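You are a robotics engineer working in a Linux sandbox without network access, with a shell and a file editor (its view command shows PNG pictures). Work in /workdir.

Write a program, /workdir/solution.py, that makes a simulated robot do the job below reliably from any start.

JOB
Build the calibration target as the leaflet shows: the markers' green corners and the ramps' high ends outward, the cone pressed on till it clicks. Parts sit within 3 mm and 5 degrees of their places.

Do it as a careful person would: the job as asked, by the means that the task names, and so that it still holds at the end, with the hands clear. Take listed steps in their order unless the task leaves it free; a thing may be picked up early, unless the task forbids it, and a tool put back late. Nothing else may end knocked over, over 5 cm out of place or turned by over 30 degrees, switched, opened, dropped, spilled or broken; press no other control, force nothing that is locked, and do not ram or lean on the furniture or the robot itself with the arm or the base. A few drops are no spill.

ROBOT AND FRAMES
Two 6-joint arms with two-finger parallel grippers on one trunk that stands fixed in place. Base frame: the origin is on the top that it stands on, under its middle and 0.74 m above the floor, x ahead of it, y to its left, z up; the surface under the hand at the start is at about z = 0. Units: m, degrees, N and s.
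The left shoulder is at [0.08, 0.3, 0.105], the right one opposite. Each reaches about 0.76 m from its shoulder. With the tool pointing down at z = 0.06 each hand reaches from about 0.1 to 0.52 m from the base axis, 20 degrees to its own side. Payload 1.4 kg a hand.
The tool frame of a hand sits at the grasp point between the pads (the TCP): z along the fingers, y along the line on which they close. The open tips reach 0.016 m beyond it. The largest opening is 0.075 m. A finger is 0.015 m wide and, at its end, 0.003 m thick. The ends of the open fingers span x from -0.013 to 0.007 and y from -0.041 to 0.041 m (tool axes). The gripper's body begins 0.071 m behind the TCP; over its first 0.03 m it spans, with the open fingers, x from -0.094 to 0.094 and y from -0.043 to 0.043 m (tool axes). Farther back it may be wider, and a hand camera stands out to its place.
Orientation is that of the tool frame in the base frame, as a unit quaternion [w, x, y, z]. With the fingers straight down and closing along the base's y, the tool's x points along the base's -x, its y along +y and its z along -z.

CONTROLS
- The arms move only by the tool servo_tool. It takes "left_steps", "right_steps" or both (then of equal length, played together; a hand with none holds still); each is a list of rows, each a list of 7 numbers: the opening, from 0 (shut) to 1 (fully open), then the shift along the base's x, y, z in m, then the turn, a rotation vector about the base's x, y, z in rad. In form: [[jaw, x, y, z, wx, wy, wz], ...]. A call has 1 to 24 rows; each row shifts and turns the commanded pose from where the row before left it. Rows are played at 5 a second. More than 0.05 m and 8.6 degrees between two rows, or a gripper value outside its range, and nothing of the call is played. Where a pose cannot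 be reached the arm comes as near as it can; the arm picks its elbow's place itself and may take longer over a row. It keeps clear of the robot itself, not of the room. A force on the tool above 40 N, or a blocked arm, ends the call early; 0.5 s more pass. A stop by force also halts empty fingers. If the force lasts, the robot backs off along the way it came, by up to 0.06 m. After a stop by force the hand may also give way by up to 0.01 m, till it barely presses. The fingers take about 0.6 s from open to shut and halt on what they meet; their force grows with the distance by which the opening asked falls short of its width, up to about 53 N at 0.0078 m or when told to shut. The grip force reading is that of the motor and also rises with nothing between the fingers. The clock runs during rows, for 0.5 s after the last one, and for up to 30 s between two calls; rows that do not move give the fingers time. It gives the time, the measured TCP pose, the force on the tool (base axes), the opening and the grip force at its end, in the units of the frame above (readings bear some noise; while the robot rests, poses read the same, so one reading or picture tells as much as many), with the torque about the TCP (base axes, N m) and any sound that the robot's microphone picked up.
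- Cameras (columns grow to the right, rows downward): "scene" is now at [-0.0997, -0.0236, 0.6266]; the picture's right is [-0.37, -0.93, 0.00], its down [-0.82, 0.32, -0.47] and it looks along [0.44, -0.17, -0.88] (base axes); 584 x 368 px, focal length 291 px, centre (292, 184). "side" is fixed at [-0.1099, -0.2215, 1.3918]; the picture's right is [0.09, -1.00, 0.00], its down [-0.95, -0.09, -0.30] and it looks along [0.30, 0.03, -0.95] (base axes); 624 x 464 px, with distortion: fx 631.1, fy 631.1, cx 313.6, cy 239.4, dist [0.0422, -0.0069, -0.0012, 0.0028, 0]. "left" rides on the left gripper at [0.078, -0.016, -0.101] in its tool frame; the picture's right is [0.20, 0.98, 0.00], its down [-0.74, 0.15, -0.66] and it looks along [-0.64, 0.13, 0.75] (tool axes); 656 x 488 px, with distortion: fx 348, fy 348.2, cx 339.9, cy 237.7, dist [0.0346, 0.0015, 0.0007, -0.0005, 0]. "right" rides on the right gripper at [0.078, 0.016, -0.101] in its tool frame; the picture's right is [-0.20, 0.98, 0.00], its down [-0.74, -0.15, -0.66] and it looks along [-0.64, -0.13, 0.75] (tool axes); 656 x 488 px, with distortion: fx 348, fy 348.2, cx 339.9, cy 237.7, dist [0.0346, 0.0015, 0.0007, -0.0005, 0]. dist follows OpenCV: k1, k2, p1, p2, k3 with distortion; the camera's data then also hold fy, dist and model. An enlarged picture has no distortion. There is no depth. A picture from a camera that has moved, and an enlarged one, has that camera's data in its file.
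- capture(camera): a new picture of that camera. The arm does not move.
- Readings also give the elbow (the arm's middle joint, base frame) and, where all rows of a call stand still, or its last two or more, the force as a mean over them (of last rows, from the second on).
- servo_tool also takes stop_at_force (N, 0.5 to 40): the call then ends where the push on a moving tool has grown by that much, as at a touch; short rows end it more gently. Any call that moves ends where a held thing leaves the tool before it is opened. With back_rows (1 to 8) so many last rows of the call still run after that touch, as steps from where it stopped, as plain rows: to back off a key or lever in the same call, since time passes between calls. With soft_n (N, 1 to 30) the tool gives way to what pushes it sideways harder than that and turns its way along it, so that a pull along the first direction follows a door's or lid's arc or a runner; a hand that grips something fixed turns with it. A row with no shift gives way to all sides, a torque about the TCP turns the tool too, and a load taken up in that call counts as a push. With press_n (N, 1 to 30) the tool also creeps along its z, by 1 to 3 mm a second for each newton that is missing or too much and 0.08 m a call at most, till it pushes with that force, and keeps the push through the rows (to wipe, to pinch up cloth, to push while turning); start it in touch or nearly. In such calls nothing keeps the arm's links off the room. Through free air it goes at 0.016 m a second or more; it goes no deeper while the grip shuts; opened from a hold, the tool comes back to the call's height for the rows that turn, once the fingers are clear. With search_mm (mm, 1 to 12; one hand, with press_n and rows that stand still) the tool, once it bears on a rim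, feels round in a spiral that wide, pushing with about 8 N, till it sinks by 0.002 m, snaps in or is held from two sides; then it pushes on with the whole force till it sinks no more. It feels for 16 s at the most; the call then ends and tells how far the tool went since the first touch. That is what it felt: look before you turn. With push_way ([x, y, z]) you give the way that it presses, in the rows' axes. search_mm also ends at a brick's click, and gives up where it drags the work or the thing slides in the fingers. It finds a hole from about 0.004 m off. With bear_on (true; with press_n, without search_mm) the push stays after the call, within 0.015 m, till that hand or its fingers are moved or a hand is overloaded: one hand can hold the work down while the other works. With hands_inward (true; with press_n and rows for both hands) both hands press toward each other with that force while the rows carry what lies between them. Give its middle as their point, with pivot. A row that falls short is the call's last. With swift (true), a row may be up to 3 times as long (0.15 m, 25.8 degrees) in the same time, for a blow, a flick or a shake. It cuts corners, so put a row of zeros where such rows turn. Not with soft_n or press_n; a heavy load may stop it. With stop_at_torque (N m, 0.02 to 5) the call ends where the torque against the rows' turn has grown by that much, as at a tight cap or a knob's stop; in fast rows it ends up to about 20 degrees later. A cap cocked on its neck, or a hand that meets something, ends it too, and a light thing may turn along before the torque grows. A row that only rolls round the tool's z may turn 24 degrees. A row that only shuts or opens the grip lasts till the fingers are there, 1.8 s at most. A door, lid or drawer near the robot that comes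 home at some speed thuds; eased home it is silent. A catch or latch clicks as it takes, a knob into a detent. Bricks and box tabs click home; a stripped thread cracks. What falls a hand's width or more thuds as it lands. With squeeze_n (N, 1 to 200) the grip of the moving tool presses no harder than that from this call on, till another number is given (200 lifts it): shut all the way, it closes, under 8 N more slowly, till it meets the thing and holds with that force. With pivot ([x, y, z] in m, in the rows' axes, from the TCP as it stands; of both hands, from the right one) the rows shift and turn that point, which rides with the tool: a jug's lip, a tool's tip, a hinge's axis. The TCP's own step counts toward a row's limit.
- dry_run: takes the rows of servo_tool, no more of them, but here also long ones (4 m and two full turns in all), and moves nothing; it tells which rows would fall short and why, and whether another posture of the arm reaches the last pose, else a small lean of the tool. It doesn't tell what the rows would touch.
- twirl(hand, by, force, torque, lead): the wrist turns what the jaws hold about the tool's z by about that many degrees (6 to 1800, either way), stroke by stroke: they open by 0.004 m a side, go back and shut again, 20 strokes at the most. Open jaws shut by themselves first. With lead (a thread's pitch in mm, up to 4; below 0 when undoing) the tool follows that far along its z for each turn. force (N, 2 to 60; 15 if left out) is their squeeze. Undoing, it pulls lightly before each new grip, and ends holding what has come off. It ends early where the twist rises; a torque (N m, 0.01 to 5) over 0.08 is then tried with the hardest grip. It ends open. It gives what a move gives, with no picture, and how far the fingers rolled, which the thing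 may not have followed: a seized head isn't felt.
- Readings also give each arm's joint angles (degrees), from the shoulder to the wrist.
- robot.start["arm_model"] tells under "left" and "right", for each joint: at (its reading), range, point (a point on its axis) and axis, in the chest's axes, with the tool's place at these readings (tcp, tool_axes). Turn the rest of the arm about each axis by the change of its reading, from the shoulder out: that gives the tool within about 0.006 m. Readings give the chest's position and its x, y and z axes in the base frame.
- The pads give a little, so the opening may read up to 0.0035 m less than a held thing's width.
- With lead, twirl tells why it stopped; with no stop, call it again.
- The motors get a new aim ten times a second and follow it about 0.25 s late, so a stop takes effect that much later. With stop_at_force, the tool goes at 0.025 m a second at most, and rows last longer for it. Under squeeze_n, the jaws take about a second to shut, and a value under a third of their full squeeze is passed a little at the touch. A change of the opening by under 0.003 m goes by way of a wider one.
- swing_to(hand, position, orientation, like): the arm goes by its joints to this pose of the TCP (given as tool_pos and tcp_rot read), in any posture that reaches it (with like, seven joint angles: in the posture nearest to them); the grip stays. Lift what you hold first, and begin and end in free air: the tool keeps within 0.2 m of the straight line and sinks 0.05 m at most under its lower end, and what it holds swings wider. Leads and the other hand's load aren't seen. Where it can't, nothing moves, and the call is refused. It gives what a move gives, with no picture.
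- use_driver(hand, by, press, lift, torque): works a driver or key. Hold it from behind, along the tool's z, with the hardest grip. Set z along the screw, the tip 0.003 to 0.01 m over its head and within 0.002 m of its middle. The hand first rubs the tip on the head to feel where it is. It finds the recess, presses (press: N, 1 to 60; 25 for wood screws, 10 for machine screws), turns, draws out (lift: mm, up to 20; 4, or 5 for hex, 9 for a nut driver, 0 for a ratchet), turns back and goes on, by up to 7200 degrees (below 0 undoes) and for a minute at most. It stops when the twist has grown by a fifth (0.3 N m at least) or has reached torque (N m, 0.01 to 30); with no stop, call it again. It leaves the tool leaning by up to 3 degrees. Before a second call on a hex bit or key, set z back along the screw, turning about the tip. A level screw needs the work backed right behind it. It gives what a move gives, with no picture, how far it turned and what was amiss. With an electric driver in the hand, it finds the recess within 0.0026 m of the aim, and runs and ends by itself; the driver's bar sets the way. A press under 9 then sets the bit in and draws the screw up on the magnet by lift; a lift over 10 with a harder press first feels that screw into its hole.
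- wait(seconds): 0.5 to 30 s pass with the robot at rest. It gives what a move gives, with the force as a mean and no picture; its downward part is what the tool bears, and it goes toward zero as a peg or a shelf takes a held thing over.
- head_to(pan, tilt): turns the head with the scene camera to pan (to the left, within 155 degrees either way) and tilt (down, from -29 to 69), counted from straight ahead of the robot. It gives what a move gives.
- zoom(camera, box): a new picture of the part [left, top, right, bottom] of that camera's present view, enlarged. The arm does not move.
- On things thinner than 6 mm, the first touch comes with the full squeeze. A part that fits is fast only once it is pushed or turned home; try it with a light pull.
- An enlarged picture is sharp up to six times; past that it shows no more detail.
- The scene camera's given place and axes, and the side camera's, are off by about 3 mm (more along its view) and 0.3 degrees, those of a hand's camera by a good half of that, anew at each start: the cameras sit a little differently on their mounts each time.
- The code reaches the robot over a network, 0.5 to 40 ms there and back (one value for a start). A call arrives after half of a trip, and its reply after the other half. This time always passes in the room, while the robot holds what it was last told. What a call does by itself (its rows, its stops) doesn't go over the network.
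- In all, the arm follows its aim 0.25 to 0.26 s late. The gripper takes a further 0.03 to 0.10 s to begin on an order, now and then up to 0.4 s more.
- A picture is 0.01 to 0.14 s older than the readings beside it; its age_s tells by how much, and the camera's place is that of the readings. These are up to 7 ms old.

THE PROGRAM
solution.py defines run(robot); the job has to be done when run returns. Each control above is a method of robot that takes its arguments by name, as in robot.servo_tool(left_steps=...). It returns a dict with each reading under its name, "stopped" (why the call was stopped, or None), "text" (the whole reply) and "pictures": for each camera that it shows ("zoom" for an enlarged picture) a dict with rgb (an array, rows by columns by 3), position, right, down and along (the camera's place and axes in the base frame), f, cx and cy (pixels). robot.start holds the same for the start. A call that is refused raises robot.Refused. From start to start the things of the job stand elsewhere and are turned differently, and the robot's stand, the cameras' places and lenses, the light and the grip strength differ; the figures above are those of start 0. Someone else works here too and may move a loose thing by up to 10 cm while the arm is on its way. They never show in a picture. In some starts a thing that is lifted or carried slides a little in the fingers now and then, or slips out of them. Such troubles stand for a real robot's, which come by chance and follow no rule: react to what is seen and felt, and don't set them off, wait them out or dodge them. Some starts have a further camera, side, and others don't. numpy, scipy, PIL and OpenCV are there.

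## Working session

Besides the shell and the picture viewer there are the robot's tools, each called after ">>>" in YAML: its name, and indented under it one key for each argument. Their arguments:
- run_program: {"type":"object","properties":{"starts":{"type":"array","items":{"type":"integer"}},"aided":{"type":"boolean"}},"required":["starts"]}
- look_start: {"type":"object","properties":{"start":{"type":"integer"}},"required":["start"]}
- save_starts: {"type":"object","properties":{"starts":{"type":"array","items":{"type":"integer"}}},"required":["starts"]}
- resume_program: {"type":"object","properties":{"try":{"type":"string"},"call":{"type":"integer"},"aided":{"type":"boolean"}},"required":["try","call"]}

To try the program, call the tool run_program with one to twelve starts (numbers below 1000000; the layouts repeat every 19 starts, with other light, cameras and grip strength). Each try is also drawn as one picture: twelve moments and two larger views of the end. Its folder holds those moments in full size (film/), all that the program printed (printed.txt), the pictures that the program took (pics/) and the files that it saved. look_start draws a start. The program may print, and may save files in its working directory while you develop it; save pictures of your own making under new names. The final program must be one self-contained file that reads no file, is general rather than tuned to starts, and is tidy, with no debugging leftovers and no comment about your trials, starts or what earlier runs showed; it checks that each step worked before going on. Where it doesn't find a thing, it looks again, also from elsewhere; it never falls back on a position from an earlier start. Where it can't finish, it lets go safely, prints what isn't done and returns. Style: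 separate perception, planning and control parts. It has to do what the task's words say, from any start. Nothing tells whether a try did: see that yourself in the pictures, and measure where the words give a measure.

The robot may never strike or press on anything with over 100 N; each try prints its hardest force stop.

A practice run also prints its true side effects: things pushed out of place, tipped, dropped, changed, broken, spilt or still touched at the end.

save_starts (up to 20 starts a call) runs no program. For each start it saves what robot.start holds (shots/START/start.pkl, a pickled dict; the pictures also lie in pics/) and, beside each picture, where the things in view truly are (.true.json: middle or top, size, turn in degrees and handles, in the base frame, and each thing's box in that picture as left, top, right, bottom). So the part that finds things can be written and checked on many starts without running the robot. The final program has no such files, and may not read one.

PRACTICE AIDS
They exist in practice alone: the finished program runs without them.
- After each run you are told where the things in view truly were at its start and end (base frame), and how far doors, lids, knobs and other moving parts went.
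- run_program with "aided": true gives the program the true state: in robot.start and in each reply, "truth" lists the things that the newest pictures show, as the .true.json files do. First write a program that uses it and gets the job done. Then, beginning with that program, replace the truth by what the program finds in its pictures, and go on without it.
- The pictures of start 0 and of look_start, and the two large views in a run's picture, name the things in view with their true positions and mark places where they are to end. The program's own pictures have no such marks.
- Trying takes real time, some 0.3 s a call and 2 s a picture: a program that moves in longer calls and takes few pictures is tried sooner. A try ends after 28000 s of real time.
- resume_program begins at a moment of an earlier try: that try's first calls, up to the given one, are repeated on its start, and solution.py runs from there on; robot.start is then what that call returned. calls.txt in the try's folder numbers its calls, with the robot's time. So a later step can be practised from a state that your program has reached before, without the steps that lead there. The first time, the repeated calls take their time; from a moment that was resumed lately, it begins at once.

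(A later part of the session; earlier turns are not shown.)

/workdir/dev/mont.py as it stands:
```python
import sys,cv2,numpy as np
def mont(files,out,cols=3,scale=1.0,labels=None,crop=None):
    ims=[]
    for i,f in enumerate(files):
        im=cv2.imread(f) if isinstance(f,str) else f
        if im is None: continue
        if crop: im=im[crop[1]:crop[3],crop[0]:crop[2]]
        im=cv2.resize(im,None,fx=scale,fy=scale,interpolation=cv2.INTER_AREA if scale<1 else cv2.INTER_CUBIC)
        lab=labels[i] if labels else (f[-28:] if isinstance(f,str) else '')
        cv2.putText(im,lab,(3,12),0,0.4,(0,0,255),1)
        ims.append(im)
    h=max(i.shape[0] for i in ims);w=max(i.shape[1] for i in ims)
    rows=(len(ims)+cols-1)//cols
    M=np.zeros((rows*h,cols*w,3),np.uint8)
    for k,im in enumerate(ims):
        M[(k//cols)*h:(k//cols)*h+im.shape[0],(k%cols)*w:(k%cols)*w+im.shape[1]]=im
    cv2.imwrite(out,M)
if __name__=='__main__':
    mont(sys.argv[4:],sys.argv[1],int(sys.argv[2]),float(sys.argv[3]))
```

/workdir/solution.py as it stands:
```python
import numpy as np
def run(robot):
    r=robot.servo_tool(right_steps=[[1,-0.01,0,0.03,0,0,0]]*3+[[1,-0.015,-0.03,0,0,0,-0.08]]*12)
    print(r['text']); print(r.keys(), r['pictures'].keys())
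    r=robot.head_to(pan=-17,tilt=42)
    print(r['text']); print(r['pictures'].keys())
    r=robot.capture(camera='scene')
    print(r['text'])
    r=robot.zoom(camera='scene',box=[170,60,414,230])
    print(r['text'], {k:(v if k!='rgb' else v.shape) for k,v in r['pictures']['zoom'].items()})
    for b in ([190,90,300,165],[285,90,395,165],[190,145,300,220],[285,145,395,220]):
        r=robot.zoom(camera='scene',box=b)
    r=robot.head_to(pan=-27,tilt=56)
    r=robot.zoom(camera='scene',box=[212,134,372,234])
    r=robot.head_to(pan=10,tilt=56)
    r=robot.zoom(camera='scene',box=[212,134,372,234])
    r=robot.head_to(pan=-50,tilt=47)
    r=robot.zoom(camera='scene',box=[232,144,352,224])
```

>>> run_program:
  starts: [0]
  aided: true

```text
start 0: the program ran to its end; ended at 7 s after 14 calls; force stops 0; side effects: none; picture: runs/002_start0/film.png
truly, at the start (base frame, m): medium ball post middle [0.282, 0.143, 0.044], turned -90.0 degrees; short ball post middle [0.222, 0.027, 0.034], turned -90.0 degrees; short ball post middle [0.222, 0.143, 0.034], turned -90.0 degrees; tall ball post middle [0.282, 0.027, 0.054], turned -90.0 degrees; medium ball post middle [0.222, 0.085, 0.044], turned -90.0 degrees; tall ball post middle [0.282, 0.085, 0.054], turned -90.0 degrees; corner marker middle [0.226, -0.425, 0.02], turned -90.0 degrees; corner marker middle [0.226, -0.495, 0.02], turned 0.0 degrees; corner marker middle [0.298, -0.425, 0.02], turned 0.0 degrees; corner marker middle [0.298, -0.565, 0.02], turned 180.0 degrees; ramp block middle [0.226, -0.565, 0.029], turned -90.0 degrees; ramp block middle [0.298, -0.495, 0.029], turned 0.0 degrees; steel spindle middle [0.365, 0.015, 0.038], turned -90.0 degrees; large step disc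 middle [0.475, -0.472, 0.006], turned -115.0 degrees; medium step disc middle [0.396, 0.099, 0.006], turned -107.0 degrees; small step disc middle [0.398, -0.431, 0.006], turned -107.0 degrees
truly, at the end (base frame, m): medium ball post middle [0.282, 0.143, 0.044], turned -90.0 degrees; short ball post middle [0.222, 0.027, 0.034], turned -90.0 degrees; short ball post middle [0.222, 0.143, 0.034], turned -90.0 degrees; tall ball post middle [0.282, 0.027, 0.054], turned -90.0 degrees; medium ball post middle [0.222, 0.085, 0.044], turned -90.0 degrees; tall ball post middle [0.282, 0.085, 0.054], turned -90.0 degrees; corner marker middle [0.226, -0.425, 0.02], turned -90.0 degrees; corner marker middle [0.226, -0.495, 0.02], turned 0.0 degrees; corner marker middle [0.298, -0.425, 0.02], turned 0.0 degrees; corner marker middle [0.298, -0.565, 0.02], turned 180.0 degrees; ramp block middle [0.226, -0.565, 0.029], turned -90.0 degrees; ramp block middle [0.298, -0.495, 0.029], turned 0.0 degrees; steel spindle middle [0.365, 0.015, 0.038], turned -90.0 degrees; large step disc middle [0.475, -0.472, 0.006], turned -115.0 degrees; medium step disc middle [0.396, 0.099, 0.006], turned -107.0 degrees; small step disc middle [0.398, -0.431, 0.006], turned -107.0 degrees
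tcp_rot: [-0.011, -0.002, 1.0, -0.004]
left_contact_force: [0.3, -0.1, 0.5]
left_torque: [0.03, 0.01, 0.01]
left_grip_width: 0.075
left_grasp_force: 0.0
left_joint angles: [0.5, 25.3, 0.0, 76.6, 79.4, 89.5, 0.7]
left_elbow: [0.193, 0.2991, 0.3439]
right_tool_pos: [0.3845, -0.2957, 0.1429]
right_tcp_rot: [-0.027, 0.002, 1.0, 0.003]
right_contact_force: [-3.8, -0.4, -3.6]
right_torque: [0.0, -0.11, 0.01]
right_grip_width: 0.075
right_grasp_force: 0.1
right_joint angles: [0.5, 25.1, 0.0, 70.3, 87.7, 89.6, 0.6]
right_elbow: [0.192, -0.2988, 0.3441]
right hand out of reach, approached as far as the arm can: row 2 (row 2: joint 4 at its end (1 is at the shoulder); short by 0.031 m and 0.0 degrees)
right joints allow a turn about the tool's z of: [120.0, -120.0]
chest position: [0.0001, 0.0002, 0.1049]
chest axes: [[1.0, 0.0, 0.0], [0.0, 1.0, 0.0], [0.0, 0.0, 1.0]]
head pan, tilt: [-21.4, 61.6]
dict_keys(['stopped', 'text', 'time', 'left_tool_pos', 'left_tcp_rot', 'left_contact_force', 'left_torque', 'left_grip_width', 'left_grasp_force', 'left_joint angles', 'left_elbow', 'right_tool_pos', 'right_tcp_rot', 'right_contact_force', 'right_torque', 'right_grip_width', 'right_grasp_force', 'right_joint angles', 'right_elbow', 'right hand out of reach, approached as far as the arm can', "right joints allow a turn about the tool's z of", 'chest position', 'chest axes', 'head pan, tilt', 'truth', 'pictures']) dict_keys([])
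time: 2.2
left_tool_pos: [0.3958, 0.2949, 0.1127]
left_tcp_rot: [-0.011, -0.002, 1.0, -0.004]
left_contact_force: [-0.1, 0.4, 0.4]
left_torque: [-0.04, 0.02, 0.0]
left_grip_width: 0.075
left_grasp_force: 0.1
left_joint angles: [0.5, 25.3, 0.0, 76.6, 79.4, 89.5, 0.7]
left_elbow: [0.193, 0.2991, 0.3439]
right_tool_pos: [0.3847, -0.2959, 0.1431]
right_tcp_rot: [-0.026, 0.002, 1.0, 0.003]
right_contact_force: [-0.4, -0.1, -2.2]
right_torque: [-0.01, 0.0, -0.01]
right_grip_width: 0.075
right_grasp_force: 0.1
right_joint angles: [0.4, 25.1, 0.0, 70.3, 87.7, 89.6, 0.6]
right_elbow: [0.192, -0.2988, 0.3441]
chest position: [0.0001, 0.0002, 0.1049]
chest axes: [[1.0, 0.0, 0.0], [0.0, 1.0, 0.0], [0.0, 0.0, 1.0]]
head pan, tilt: [-17.0, 42.1]
dict_keys([])
taken
2.16 times; it has an f, cx and cy of its own {'position': array([-0.0801, -0.0245,  0.6522]), 'right': array([-0.2931, -0.9561,  0.    ]), 'down': array([-0.6406,  0.1964, -0.7423]), 'along': array([ 0.7097, -0.2176, -0.67  ]), 'f': 629.5, 'cx': 292.0, 'cy': 268.4, 'age_s': 0.109, 'rgb': (368, 584, 3)}
```

```bash
cd /workdir; ls runs/ runs/002_start0 runs/002_start0/*/; cat runs/002_start0/calls.txt; python3 dev/mont.py view/a.png 3 1.0 runs/002_start0/pics/*zoom.png
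```

```text
runs/:
002_start0

runs/002_start0:
calls.txt
film
film.png
pics
printed.txt
solution.py

runs/002_start0/film/:
00_0s.png
01_0s.png
02_0s.png
03_2s.png
04_2s.png
05_2s.png
06_2s.png
07_2s.png
08_2s.png
09_7s.png
10_7s.png
11_7s.png

runs/002_start0/pics/:
000_left.json
000_left.png
000_right.json
000_right.png
000_scene.json
000_scene.png
000_side.json
000_side.png
003_scene.json
003_scene.png
004_zoom.json
004_zoom.png
005_zoom.json
005_zoom.png
006_zoom.json
006_zoom.png
007_zoom.json
007_zoom.png
008_zoom.json
008_zoom.png
010_zoom.json
010_zoom.png
012_zoom.json
012_zoom.png
014_zoom.json
014_zoom.png
1 1.0 s servo_tool
2 2.2 s head_to
3 2.2 s capture
4 2.2 s zoom
5 2.3 s zoom
6 2.3 s zoom
7 2.3 s zoom
8 2.3 s zoom
9 3.5 s head_to
10 3.5 s zoom
11 4.9 s head_to
12 4.9 s zoom
13 6.7 s head_to
14 6.7 s zoom
```

View /workdir/view/a.png

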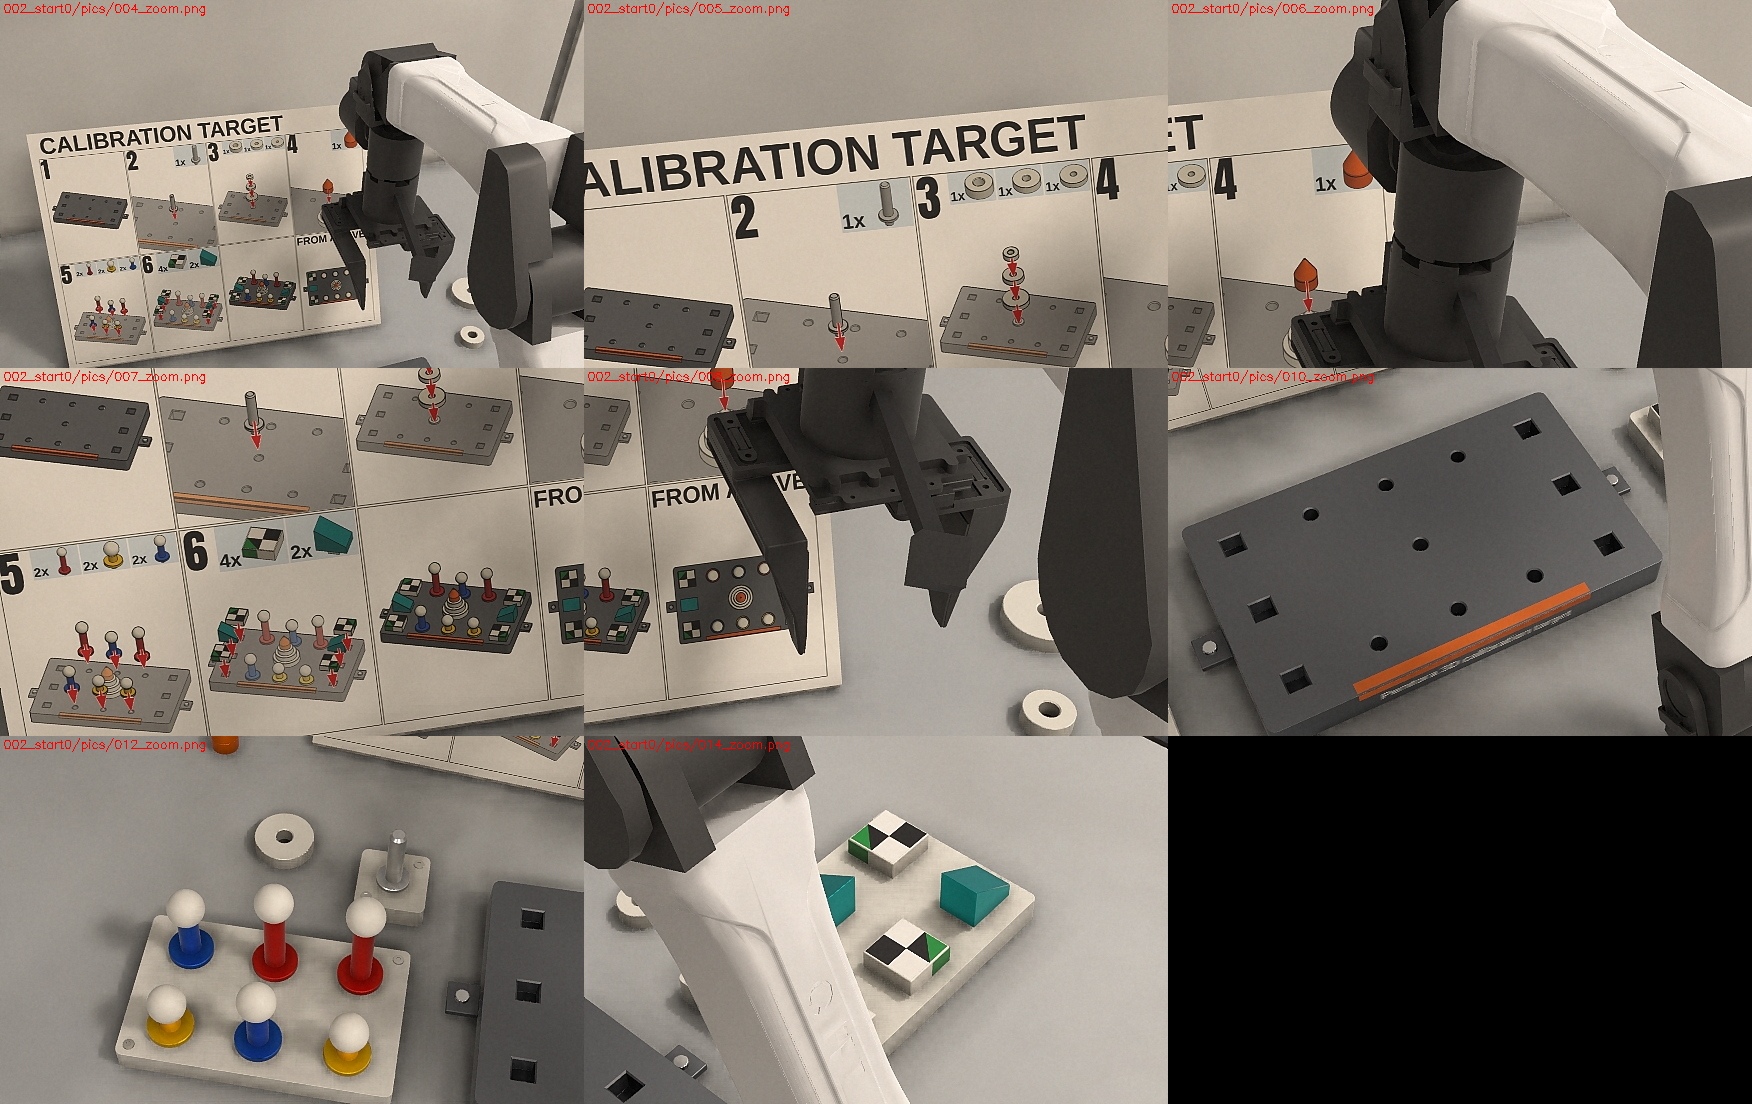

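View /workdir/runs/002_start0/film.png

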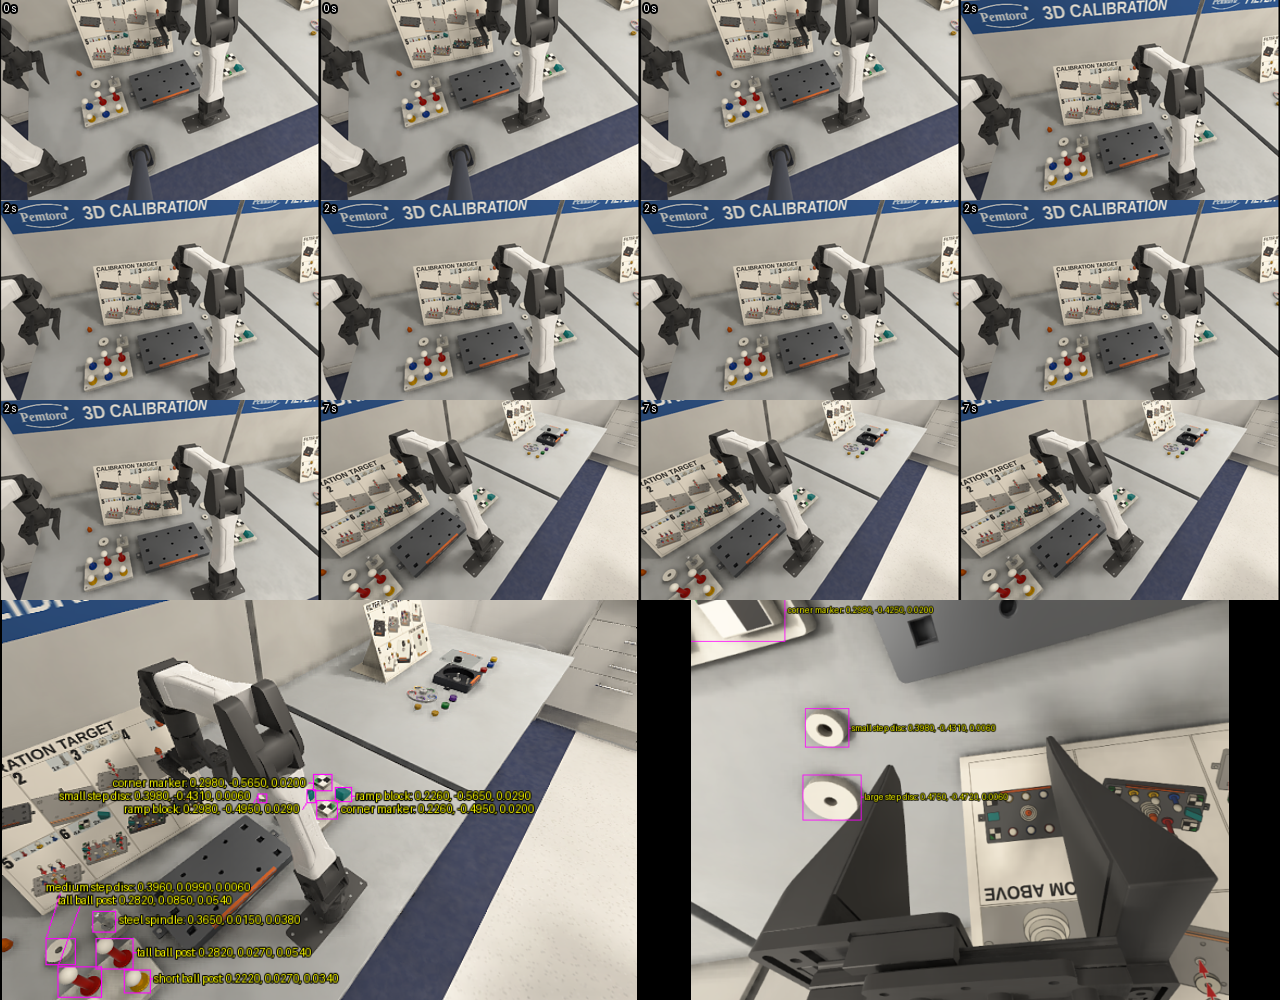

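```bash
cd /workdir; cat > dev/kin0.py <<'E'
import pickle,numpy as np
from scipy.spatial.transform import Rotation as Rot
np.set_printoptions(precision=4,suppress=True,linewidth=150)
def rv(v): return Rot.from_rotvec(v).as_matrix()
class Kin:
    def __init__(s,m,chest):
        idx=[0,1,3,4,5,6]
        s.at=np.radians(m['at'])[idx]; s.lim=np.radians(m['range'])[idx]
        s.pt=np.array(m['point'])[idx]+chest; s.ax=np.array(m['axis'])[idx]; s.ax/=np.linalg.norm(s.ax,axis=1)[:,None]
        s.tcp=np.array(m['tcp'])+chest; s.R=Rot.from_matrix(np.array(m['tool_axes']).T).as_matrix()
    def fk(s,q):
        R=np.eye(3);t=np.zeros(3);P=[];A=[]
        for i in range(6):
            P.append(R@s.pt[i]+t);A.append(R@s.ax[i])
            Ri=rv(s.ax[i]*(q[i]-s.at[i]))
            t=R@(s.pt[i]-Ri@s.pt[i])+t;R=R@Ri
        return R@s.tcp+t,R@s.R,np.array(P),np.array(A)
    def ik(s,p,R,q):
        q=q.copy()
        for _ in range(60):
            p0,R0,P,A=s.fk(q)
            e=np.r_[p-p0,0.2*Rot.from_matrix(R@R0.T).as_rotvec()]
            if np.linalg.norm(e)<1e-5: break
            J=np.r_[np.cross(A,p0-P).T,0.2*A.T]
            dq=np.linalg.solve(J.T@J+1e-5*np.eye(6),J.T@e)
            q=np.clip(q+dq*min(1,0.4/np.abs(dq).max()),s.lim[:,0],s.lim[:,1])
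        return q,np.linalg.norm(e)
if __name__=='__main__':
  for st in (0,2):
    S=pickle.load(open(f'shots/{st}/start.pkl','rb'))
    for h in ('right','left'):
        k=Kin(S['arm_model'][h],np.array(S['chest position']))
        p,R,P,A=k.fk(np.radians([0,0,90,90,90,0]))
        print(S['chest position'],p,R.ravel(),'\n',P.ravel(),'\n',A.ravel())
  k=Kin(S['arm_model']['right'],np.array(S['chest position']))
  D=np.diag([-1.,1,-1])
  for tilt in (0,10,20,30,45):
    out=[]
    for r in np.arange(0.1,0.75,0.05):
        zs=[z for z in np.arange(0,0.35,0.01) if k.ik(np.array([0.06+r,-0.3,z]),rv([0,-np.radians(tilt),0])@D,np.radians([0,25,76,70,90,0]))[1]<1e-3]
        out.append(f"{r:.2f}:{min(zs):.2f}-{max(zs):.2f}" if zs else f"{r:.2f}:-")
    print(tilt,' '.join(out))
E
python3 dev/kin0.py
```

```text
[0.0001, 0.0002, 0.1049] [ 0.2811 -0.2997  0.1887] [-1. -0.  0. -0.  1.  0. -0.  0. -1.] 
 [ 0.0601 -0.2998  0.064   0.0801 -0.2998  0.1049  0.0801 -0.2998  0.369   0.3251 -0.2997  0.429   0.3645 -0.2998  0.3549  0.325  -0.2998  0.3196] 
 [ 0.      0.      1.      0.      1.      0.      0.      1.     -0.      0.      1.      0.     -1.      0.     -0.0001  0.      0.     -1.    ]
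[0.0001, 0.0002, 0.1049] [0.2811 0.3002 0.1887] [-1.     -0.      0.0001 -0.      1.      0.     -0.0001  0.     -1.    ] 
 [0.0601 0.3002 0.064  0.0801 0.3002 0.1049 0.0801 0.3002 0.369  0.3251 0.3002 0.4289 0.3645 0.3002 0.355  0.3251 0.3002 0.3197] 
 [ 0.      0.     -1.     -0.0001  1.      0.     -0.0001  1.      0.     -0.0001  1.      0.      1.      0.0001  0.0001 -0.      0.      1.    ]
[-0.0, 0.0, 0.1051] [ 0.281  -0.3     0.1889] [-1. -0. -0. -0.  1. -0.  0. -0. -1.] 
 [ 0.06   -0.3     0.0642  0.08   -0.3     0.1051  0.08   -0.3     0.3691  0.325  -0.3     0.4291  0.3645 -0.2999  0.3551  0.3251 -0.3     0.3198] 
 [ 0.      0.      1.     -0.0001  1.      0.     -0.0001  1.     -0.     -0.0001  1.     -0.     -1.     -0.0001  0.0001 -0.     -0.0001 -1.    ]
[-0.0, 0.0, 0.1051] [0.281  0.3001 0.1888] [-1.     -0.     -0.0001 -0.      1.      0.0001  0.0001  0.0001 -1.    ] 
 [0.06   0.3    0.0642 0.08   0.3    0.1051 0.08   0.3    0.3691 0.325  0.3    0.4291 0.3645 0.3    0.3551 0.325  0.3    0.3198] 
 [ 0.      0.     -1.     -0.      1.      0.     -0.      1.     -0.     -0.      1.     -0.      1.      0.     -0.      0.0001 -0.0001  1.    ]
0 0.10:0.00-0.15 0.15:0.00-0.17 0.20:0.00-0.18 0.25:0.00-0.17 0.30:0.00-0.16 0.35:0.00-0.14 0.40:0.00-0.11 0.45:0.00-0.05 0.50:- 0.55:- 0.60:- 0.65:- 0.70:-
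10 0.10:0.00-0.17 0.15:0.00-0.19 0.20:0.00-0.21 0.25:0.00-0.21 0.30:0.00-0.21 0.35:0.00-0.20 0.40:0.00-0.17 0.45:0.00-0.13 0.50:0.00-0.04 0.55:- 0.60:- 0.65:- 0.70:-
20 0.10:0.00-0.19 0.15:0.00-0.23 0.20:0.00-0.25 0.25:0.00-0.26 0.30:0.00-0.26 0.35:0.00-0.25 0.40:0.00-0.23 0.45:0.00-0.19 0.50:0.00-0.13 0.55:0.00-0.03 0.60:- 0.65:- 0.70:-
30 0.10:0.00-0.22 0.15:0.00-0.26 0.20:0.00-0.29 0.25:0.00-0.30 0.30:0.00-0.30 0.35:0.00-0.30 0.40:0.00-0.28 0.45:0.00-0.25 0.50:0.00-0.20 0.55:0.00-0.13 0.60:0.00-0.01 0.65:- 0.70:-
45 0.10:0.06-0.29 0.15:0.00-0.33 0.20:0.00-0.34 0.25:0.00-0.34 0.30:0.00-0.34 0.35:0.00-0.34 0.40:0.00-0.34 0.45:0.00-0.33 0.50:0.00-0.29 0.55:0.00-0.24 0.60:0.00-0.17 0.65:0.00-0.06 0.70:-
```

```bash
cd /workdir; python3 - <<'E'
import sys; sys.path.insert(0,'dev')
from mont import mont
mont([f'shots/{s}/pics/000_right.png' for s in (1,3,4,5,6,7,9,10,11,15,16,17)],'view/a.png',3,0.85,crop=(0,100,656,440))
E
```

```text
(no output)
```

View /workdir/view/a.png

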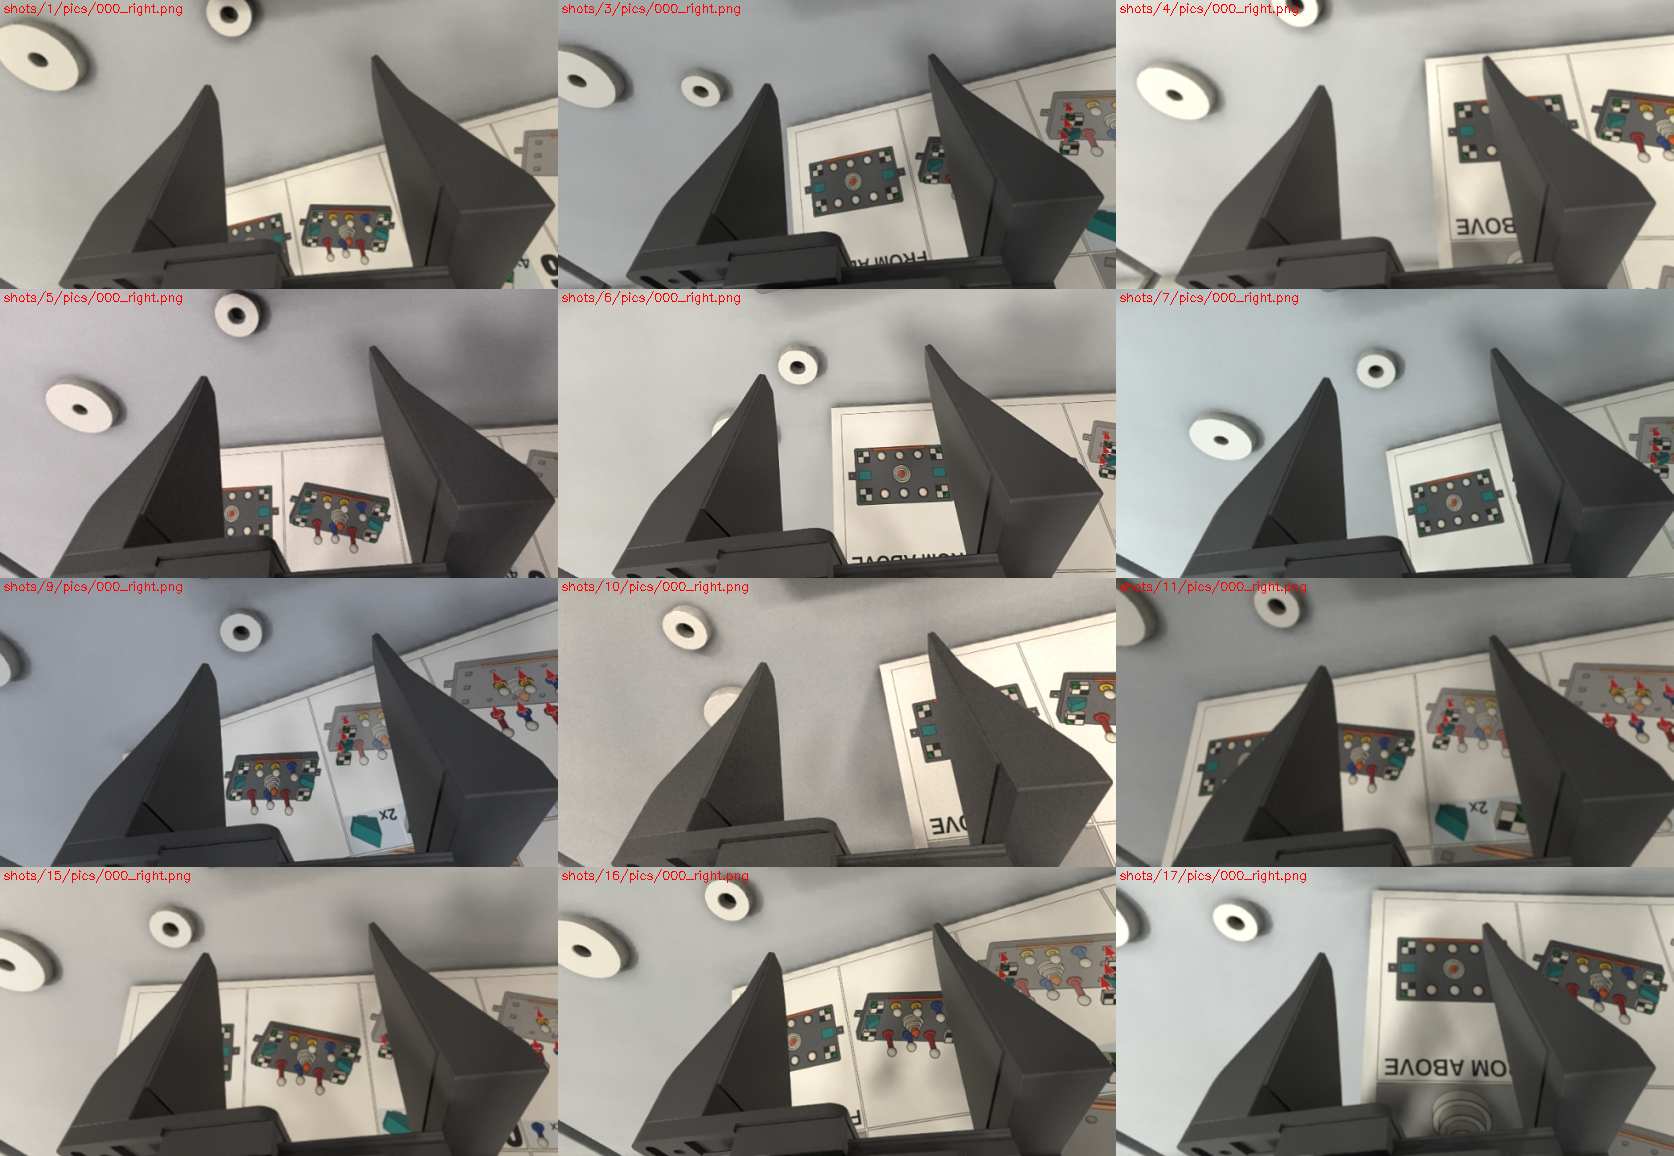

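```bash
cd /workdir; cat > dev/base0.py <<'E'
import pickle,numpy as np,time,os
from scipy.spatial.transform import Rotation as Rot
np.set_printoptions(precision=4,suppress=True,linewidth=150)
def rv(v): return Rot.from_rotvec(v).as_matrix()
def lg(R): return Rot.from_matrix(R).as_rotvec()
D=np.diag([-1.,1,-1])
def Rz(d): return rv([0,0,np.radians(d)])
def Ry(d): return rv([0,np.radians(d),0])
class Kin:
    def __init__(s,m,chest):
        idx=[0,1,3,4,5,6]
        s.at=np.radians(m['at'])[idx]; s.lim=np.radians(m['range'])[idx]
        s.pt=np.array(m['point'])[idx]+chest; s.ax=np.array(m['axis'])[idx]; s.ax/=np.linalg.norm(s.ax,axis=1)[:,None]
        s.tcp=np.array(m['tcp'])+chest; s.R=Rot.from_matrix(np.array(m['tool_axes']).T).as_matrix()
    def fk(s,q):
        R=np.eye(3);t=np.zeros(3);P=[];A=[]
        for i in range(6):
            P.append(R@s.pt[i]+t);A.append(R@s.ax[i])
            Ri=rv(s.ax[i]*(q[i]-s.at[i]))
            t=R@(s.pt[i]-Ri@s.pt[i])+t;R=R@Ri
        return R@s.tcp+t,R@s.R,np.array(P),np.array(A)
    def ik(s,p,R,q):
        q=q.copy()
        for _ in range(60):
            p0,R0,P,A=s.fk(q)
            e=np.r_[p-p0,0.2*lg(R@R0.T)]
            if np.linalg.norm(e)<1e-5: break
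            J=np.r_[np.cross(A,p0-P).T,0.2*A.T]
            dq=np.linalg.solve(J.T@J+1e-5*np.eye(6),J.T@e)
            q=np.clip(q+dq*min(1,0.4/np.abs(dq).max()),s.lim[:,0],s.lim[:,1])
        return q,np.linalg.norm(e)
LOG=[]
class Arm:
    def __init__(s,robot,h):
        s.robot=robot;s.h=h;s.k=Kin(robot.start['arm_model'][h],np.array(robot.start['chest position']));s.jaw=1
        s.read(robot.start);s.cp,s.cR,s.cq=s.p,s.R,s.q
    def read(s,r):
        h=s.h;s.r=r
        s.p=np.array(r[h+'_tool_pos']);w=r[h+'_tcp_rot'];s.R=Rot.from_quat(w[1:]+w[:1]).as_matrix();s.q=np.radians(r[h+'_joint angles'])[[0,1,3,4,5,6]]
        s.F=np.array(r[h+'_contact_force'])
    def rows(s,rows,tag='',**kw):
        for i in range(0,len(rows),24):
            t0=time.time()
            r=s.robot.servo_tool(**{s.h+'_steps':[[float(x) for x in a] for a in rows[i:i+24]]},**kw)
            for a in rows[i:i+24]: s.cp=s.cp+a[1:4];s.cR=rv(a[4:])@s.cR
            s.cq=s.k.ik(s.cp,s.cR,s.cq)[0]
            s.read(r)
            LOG.append(dict(tag=tag,cp=s.cp,cR=s.cR,cq=s.cq,r=r,p=s.p,R=s.R,q=s.q,h=s.h,rt=time.time()-t0))
            extra={k:v for k,v in r.items() if not(k.startswith(('left_','right_','chest','head')) or k in('text','time','truth','pictures')) and v}
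            print(tag,'t',r['time'],'p',s.p,'e_mm',np.round((s.p-s.cp)*1e3,1),'dq',np.round(np.degrees(s.q-s.cq),1),'F',s.F,'w',r[s.h+'_grip_width'],r[s.h+'_grasp_force'],extra)
        return r
    def go(s,p,R,tag='',n=None,still=0,**kw):
        q,e=s.k.ik(np.array(p),R,s.cq)
        if e>1e-3: print('IK',e,p)
        n=n or int(max(np.abs(q-s.cq).max()/0.09,np.linalg.norm(p-s.cp)/0.03,np.linalg.norm(lg(R@s.cR.T))/0.11))+1
        rows=[];pp,RR=s.cp,s.cR
        for i in range(1,n+1):
            p1,R1=s.k.fk(s.cq+(q-s.cq)*i/n)[:2]
            rows.append(np.r_[s.jaw,p1-pp,lg(R1@RR.T)]);pp,RR=p1,R1
        rows+=[np.r_[s.jaw,np.zeros(6)]]*still
        return s.rows(rows,tag,**kw)
    def by(s,d,tag='',n=1,w=(0,0,0),still=0,**kw):
        return s.rows([np.r_[s.jaw,np.array(d)/n,np.array(w)/n]]*n+[np.r_[s.jaw,np.zeros(6)]]*still,tag,**kw)
    def pic(s,tag='',box=None):
        t0=time.time()
        r=s.robot.zoom(camera=s.h,box=box) if box else s.robot.capture(camera=s.h)
        pic=list(r['pictures'].values())[0]
        LOG.append(dict(tag=tag,pic=pic,p=s.p,R=s.R,q=s.q,cq=s.cq,h=s.h,keys=[k for k in r],truth=r.get('truth'),rt=time.time()-t0,w=s.r[s.h+'_grip_width']))
        return pic
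def look(robot,P,width,tag='',move=True,cam=[None]):
    P=np.array(P)
    if move:
        d=P-[-0.09,0,0.635]
        robot.head_to(pan=float(np.degrees(np.arctan2(P[1],P[0]+0.16))),tilt=float(min(69,np.degrees(np.arctan2(-d[2],np.hypot(*d[:2]))))))
        cam[0]=robot.capture(camera='scene')['pictures']['scene']
    c=cam[0];d=P-c['position'];z=d@c['along'];u=c['cx']+c['f']*(d@c['right'])/z;v=c['cy']+c['f']*(d@c['down'])/z
    w=max(c['f']*width/z,584/6)/2;h=w*368/584
    t0=time.time()
    r=robot.zoom(camera='scene',box=[u-w,v-h,u+w,v+h])
    LOG.append(dict(tag=tag,pic=r['pictures']['zoom'],h='scene',truth=r.get('truth'),rt=time.time()-t0))
def save(n='log.pkl'): pickle.dump(LOG,open(n,'wb'))
E
cat dev/base0.py > solution.py; cat >> solution.py <<'E'
def run(robot):
    print(os.getcwd())
    a=Arm(robot,'right')
    a.go([0.3,-0.3,0.15],D,'up')
    a.go([0.06,-0.55,0.15],Rz(-90)@D,'park')
    look(robot,[0.28,-0.2,0.02],0.42,'plate')
    for y in (-0.1,-0.2,-0.3): look(robot,[0.28,y,0.02],0.2,'platez',False)
    look(robot,[0.27,0.07,0.04],0.3,'posts')
    look(robot,[0.365,0.015,0.04],0.1,'spindle',False)
    look(robot,[0.26,-0.495,0.02],0.3,'markers')
    look(robot,[0.52,-0.15,0.08],0.6,'leaf')
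    for y in (0.0,-0.15,-0.28): look(robot,[0.5,y,0.05],0.2,'leafz',False)
    a.go([0.3,-0.3,0.15],D,'up')
    rng=np.random.default_rng(0)
    for i in range(24):
        p=np.array([0.28,-0.2,0.11])+rng.uniform(-1,1,3)*[0.05,0.08,0.03]
        a.go(p,Rz(25+rng.uniform(-95,95))@Ry(-rng.uniform(0,8))@D,'cal',still=1); a.pic('cal')
    a.go([0.28,-0.2,0.1],Rz(25)@D,'c');a.pic('st')
    for ax in range(3):
        for sg in (1,-1):
            for k in range(5):
                a.by(np.eye(3)[ax]*0.002*sg,f'step{ax}{sg}');a.pic('st')
    save()
    print(np.mean([l['rt'] for l in LOG if 'pic' in l]),np.mean([l['rt'] for l in LOG if 'pic' not in l]),LOG[-1]['keys'])
E
```

```text
(no output)
```

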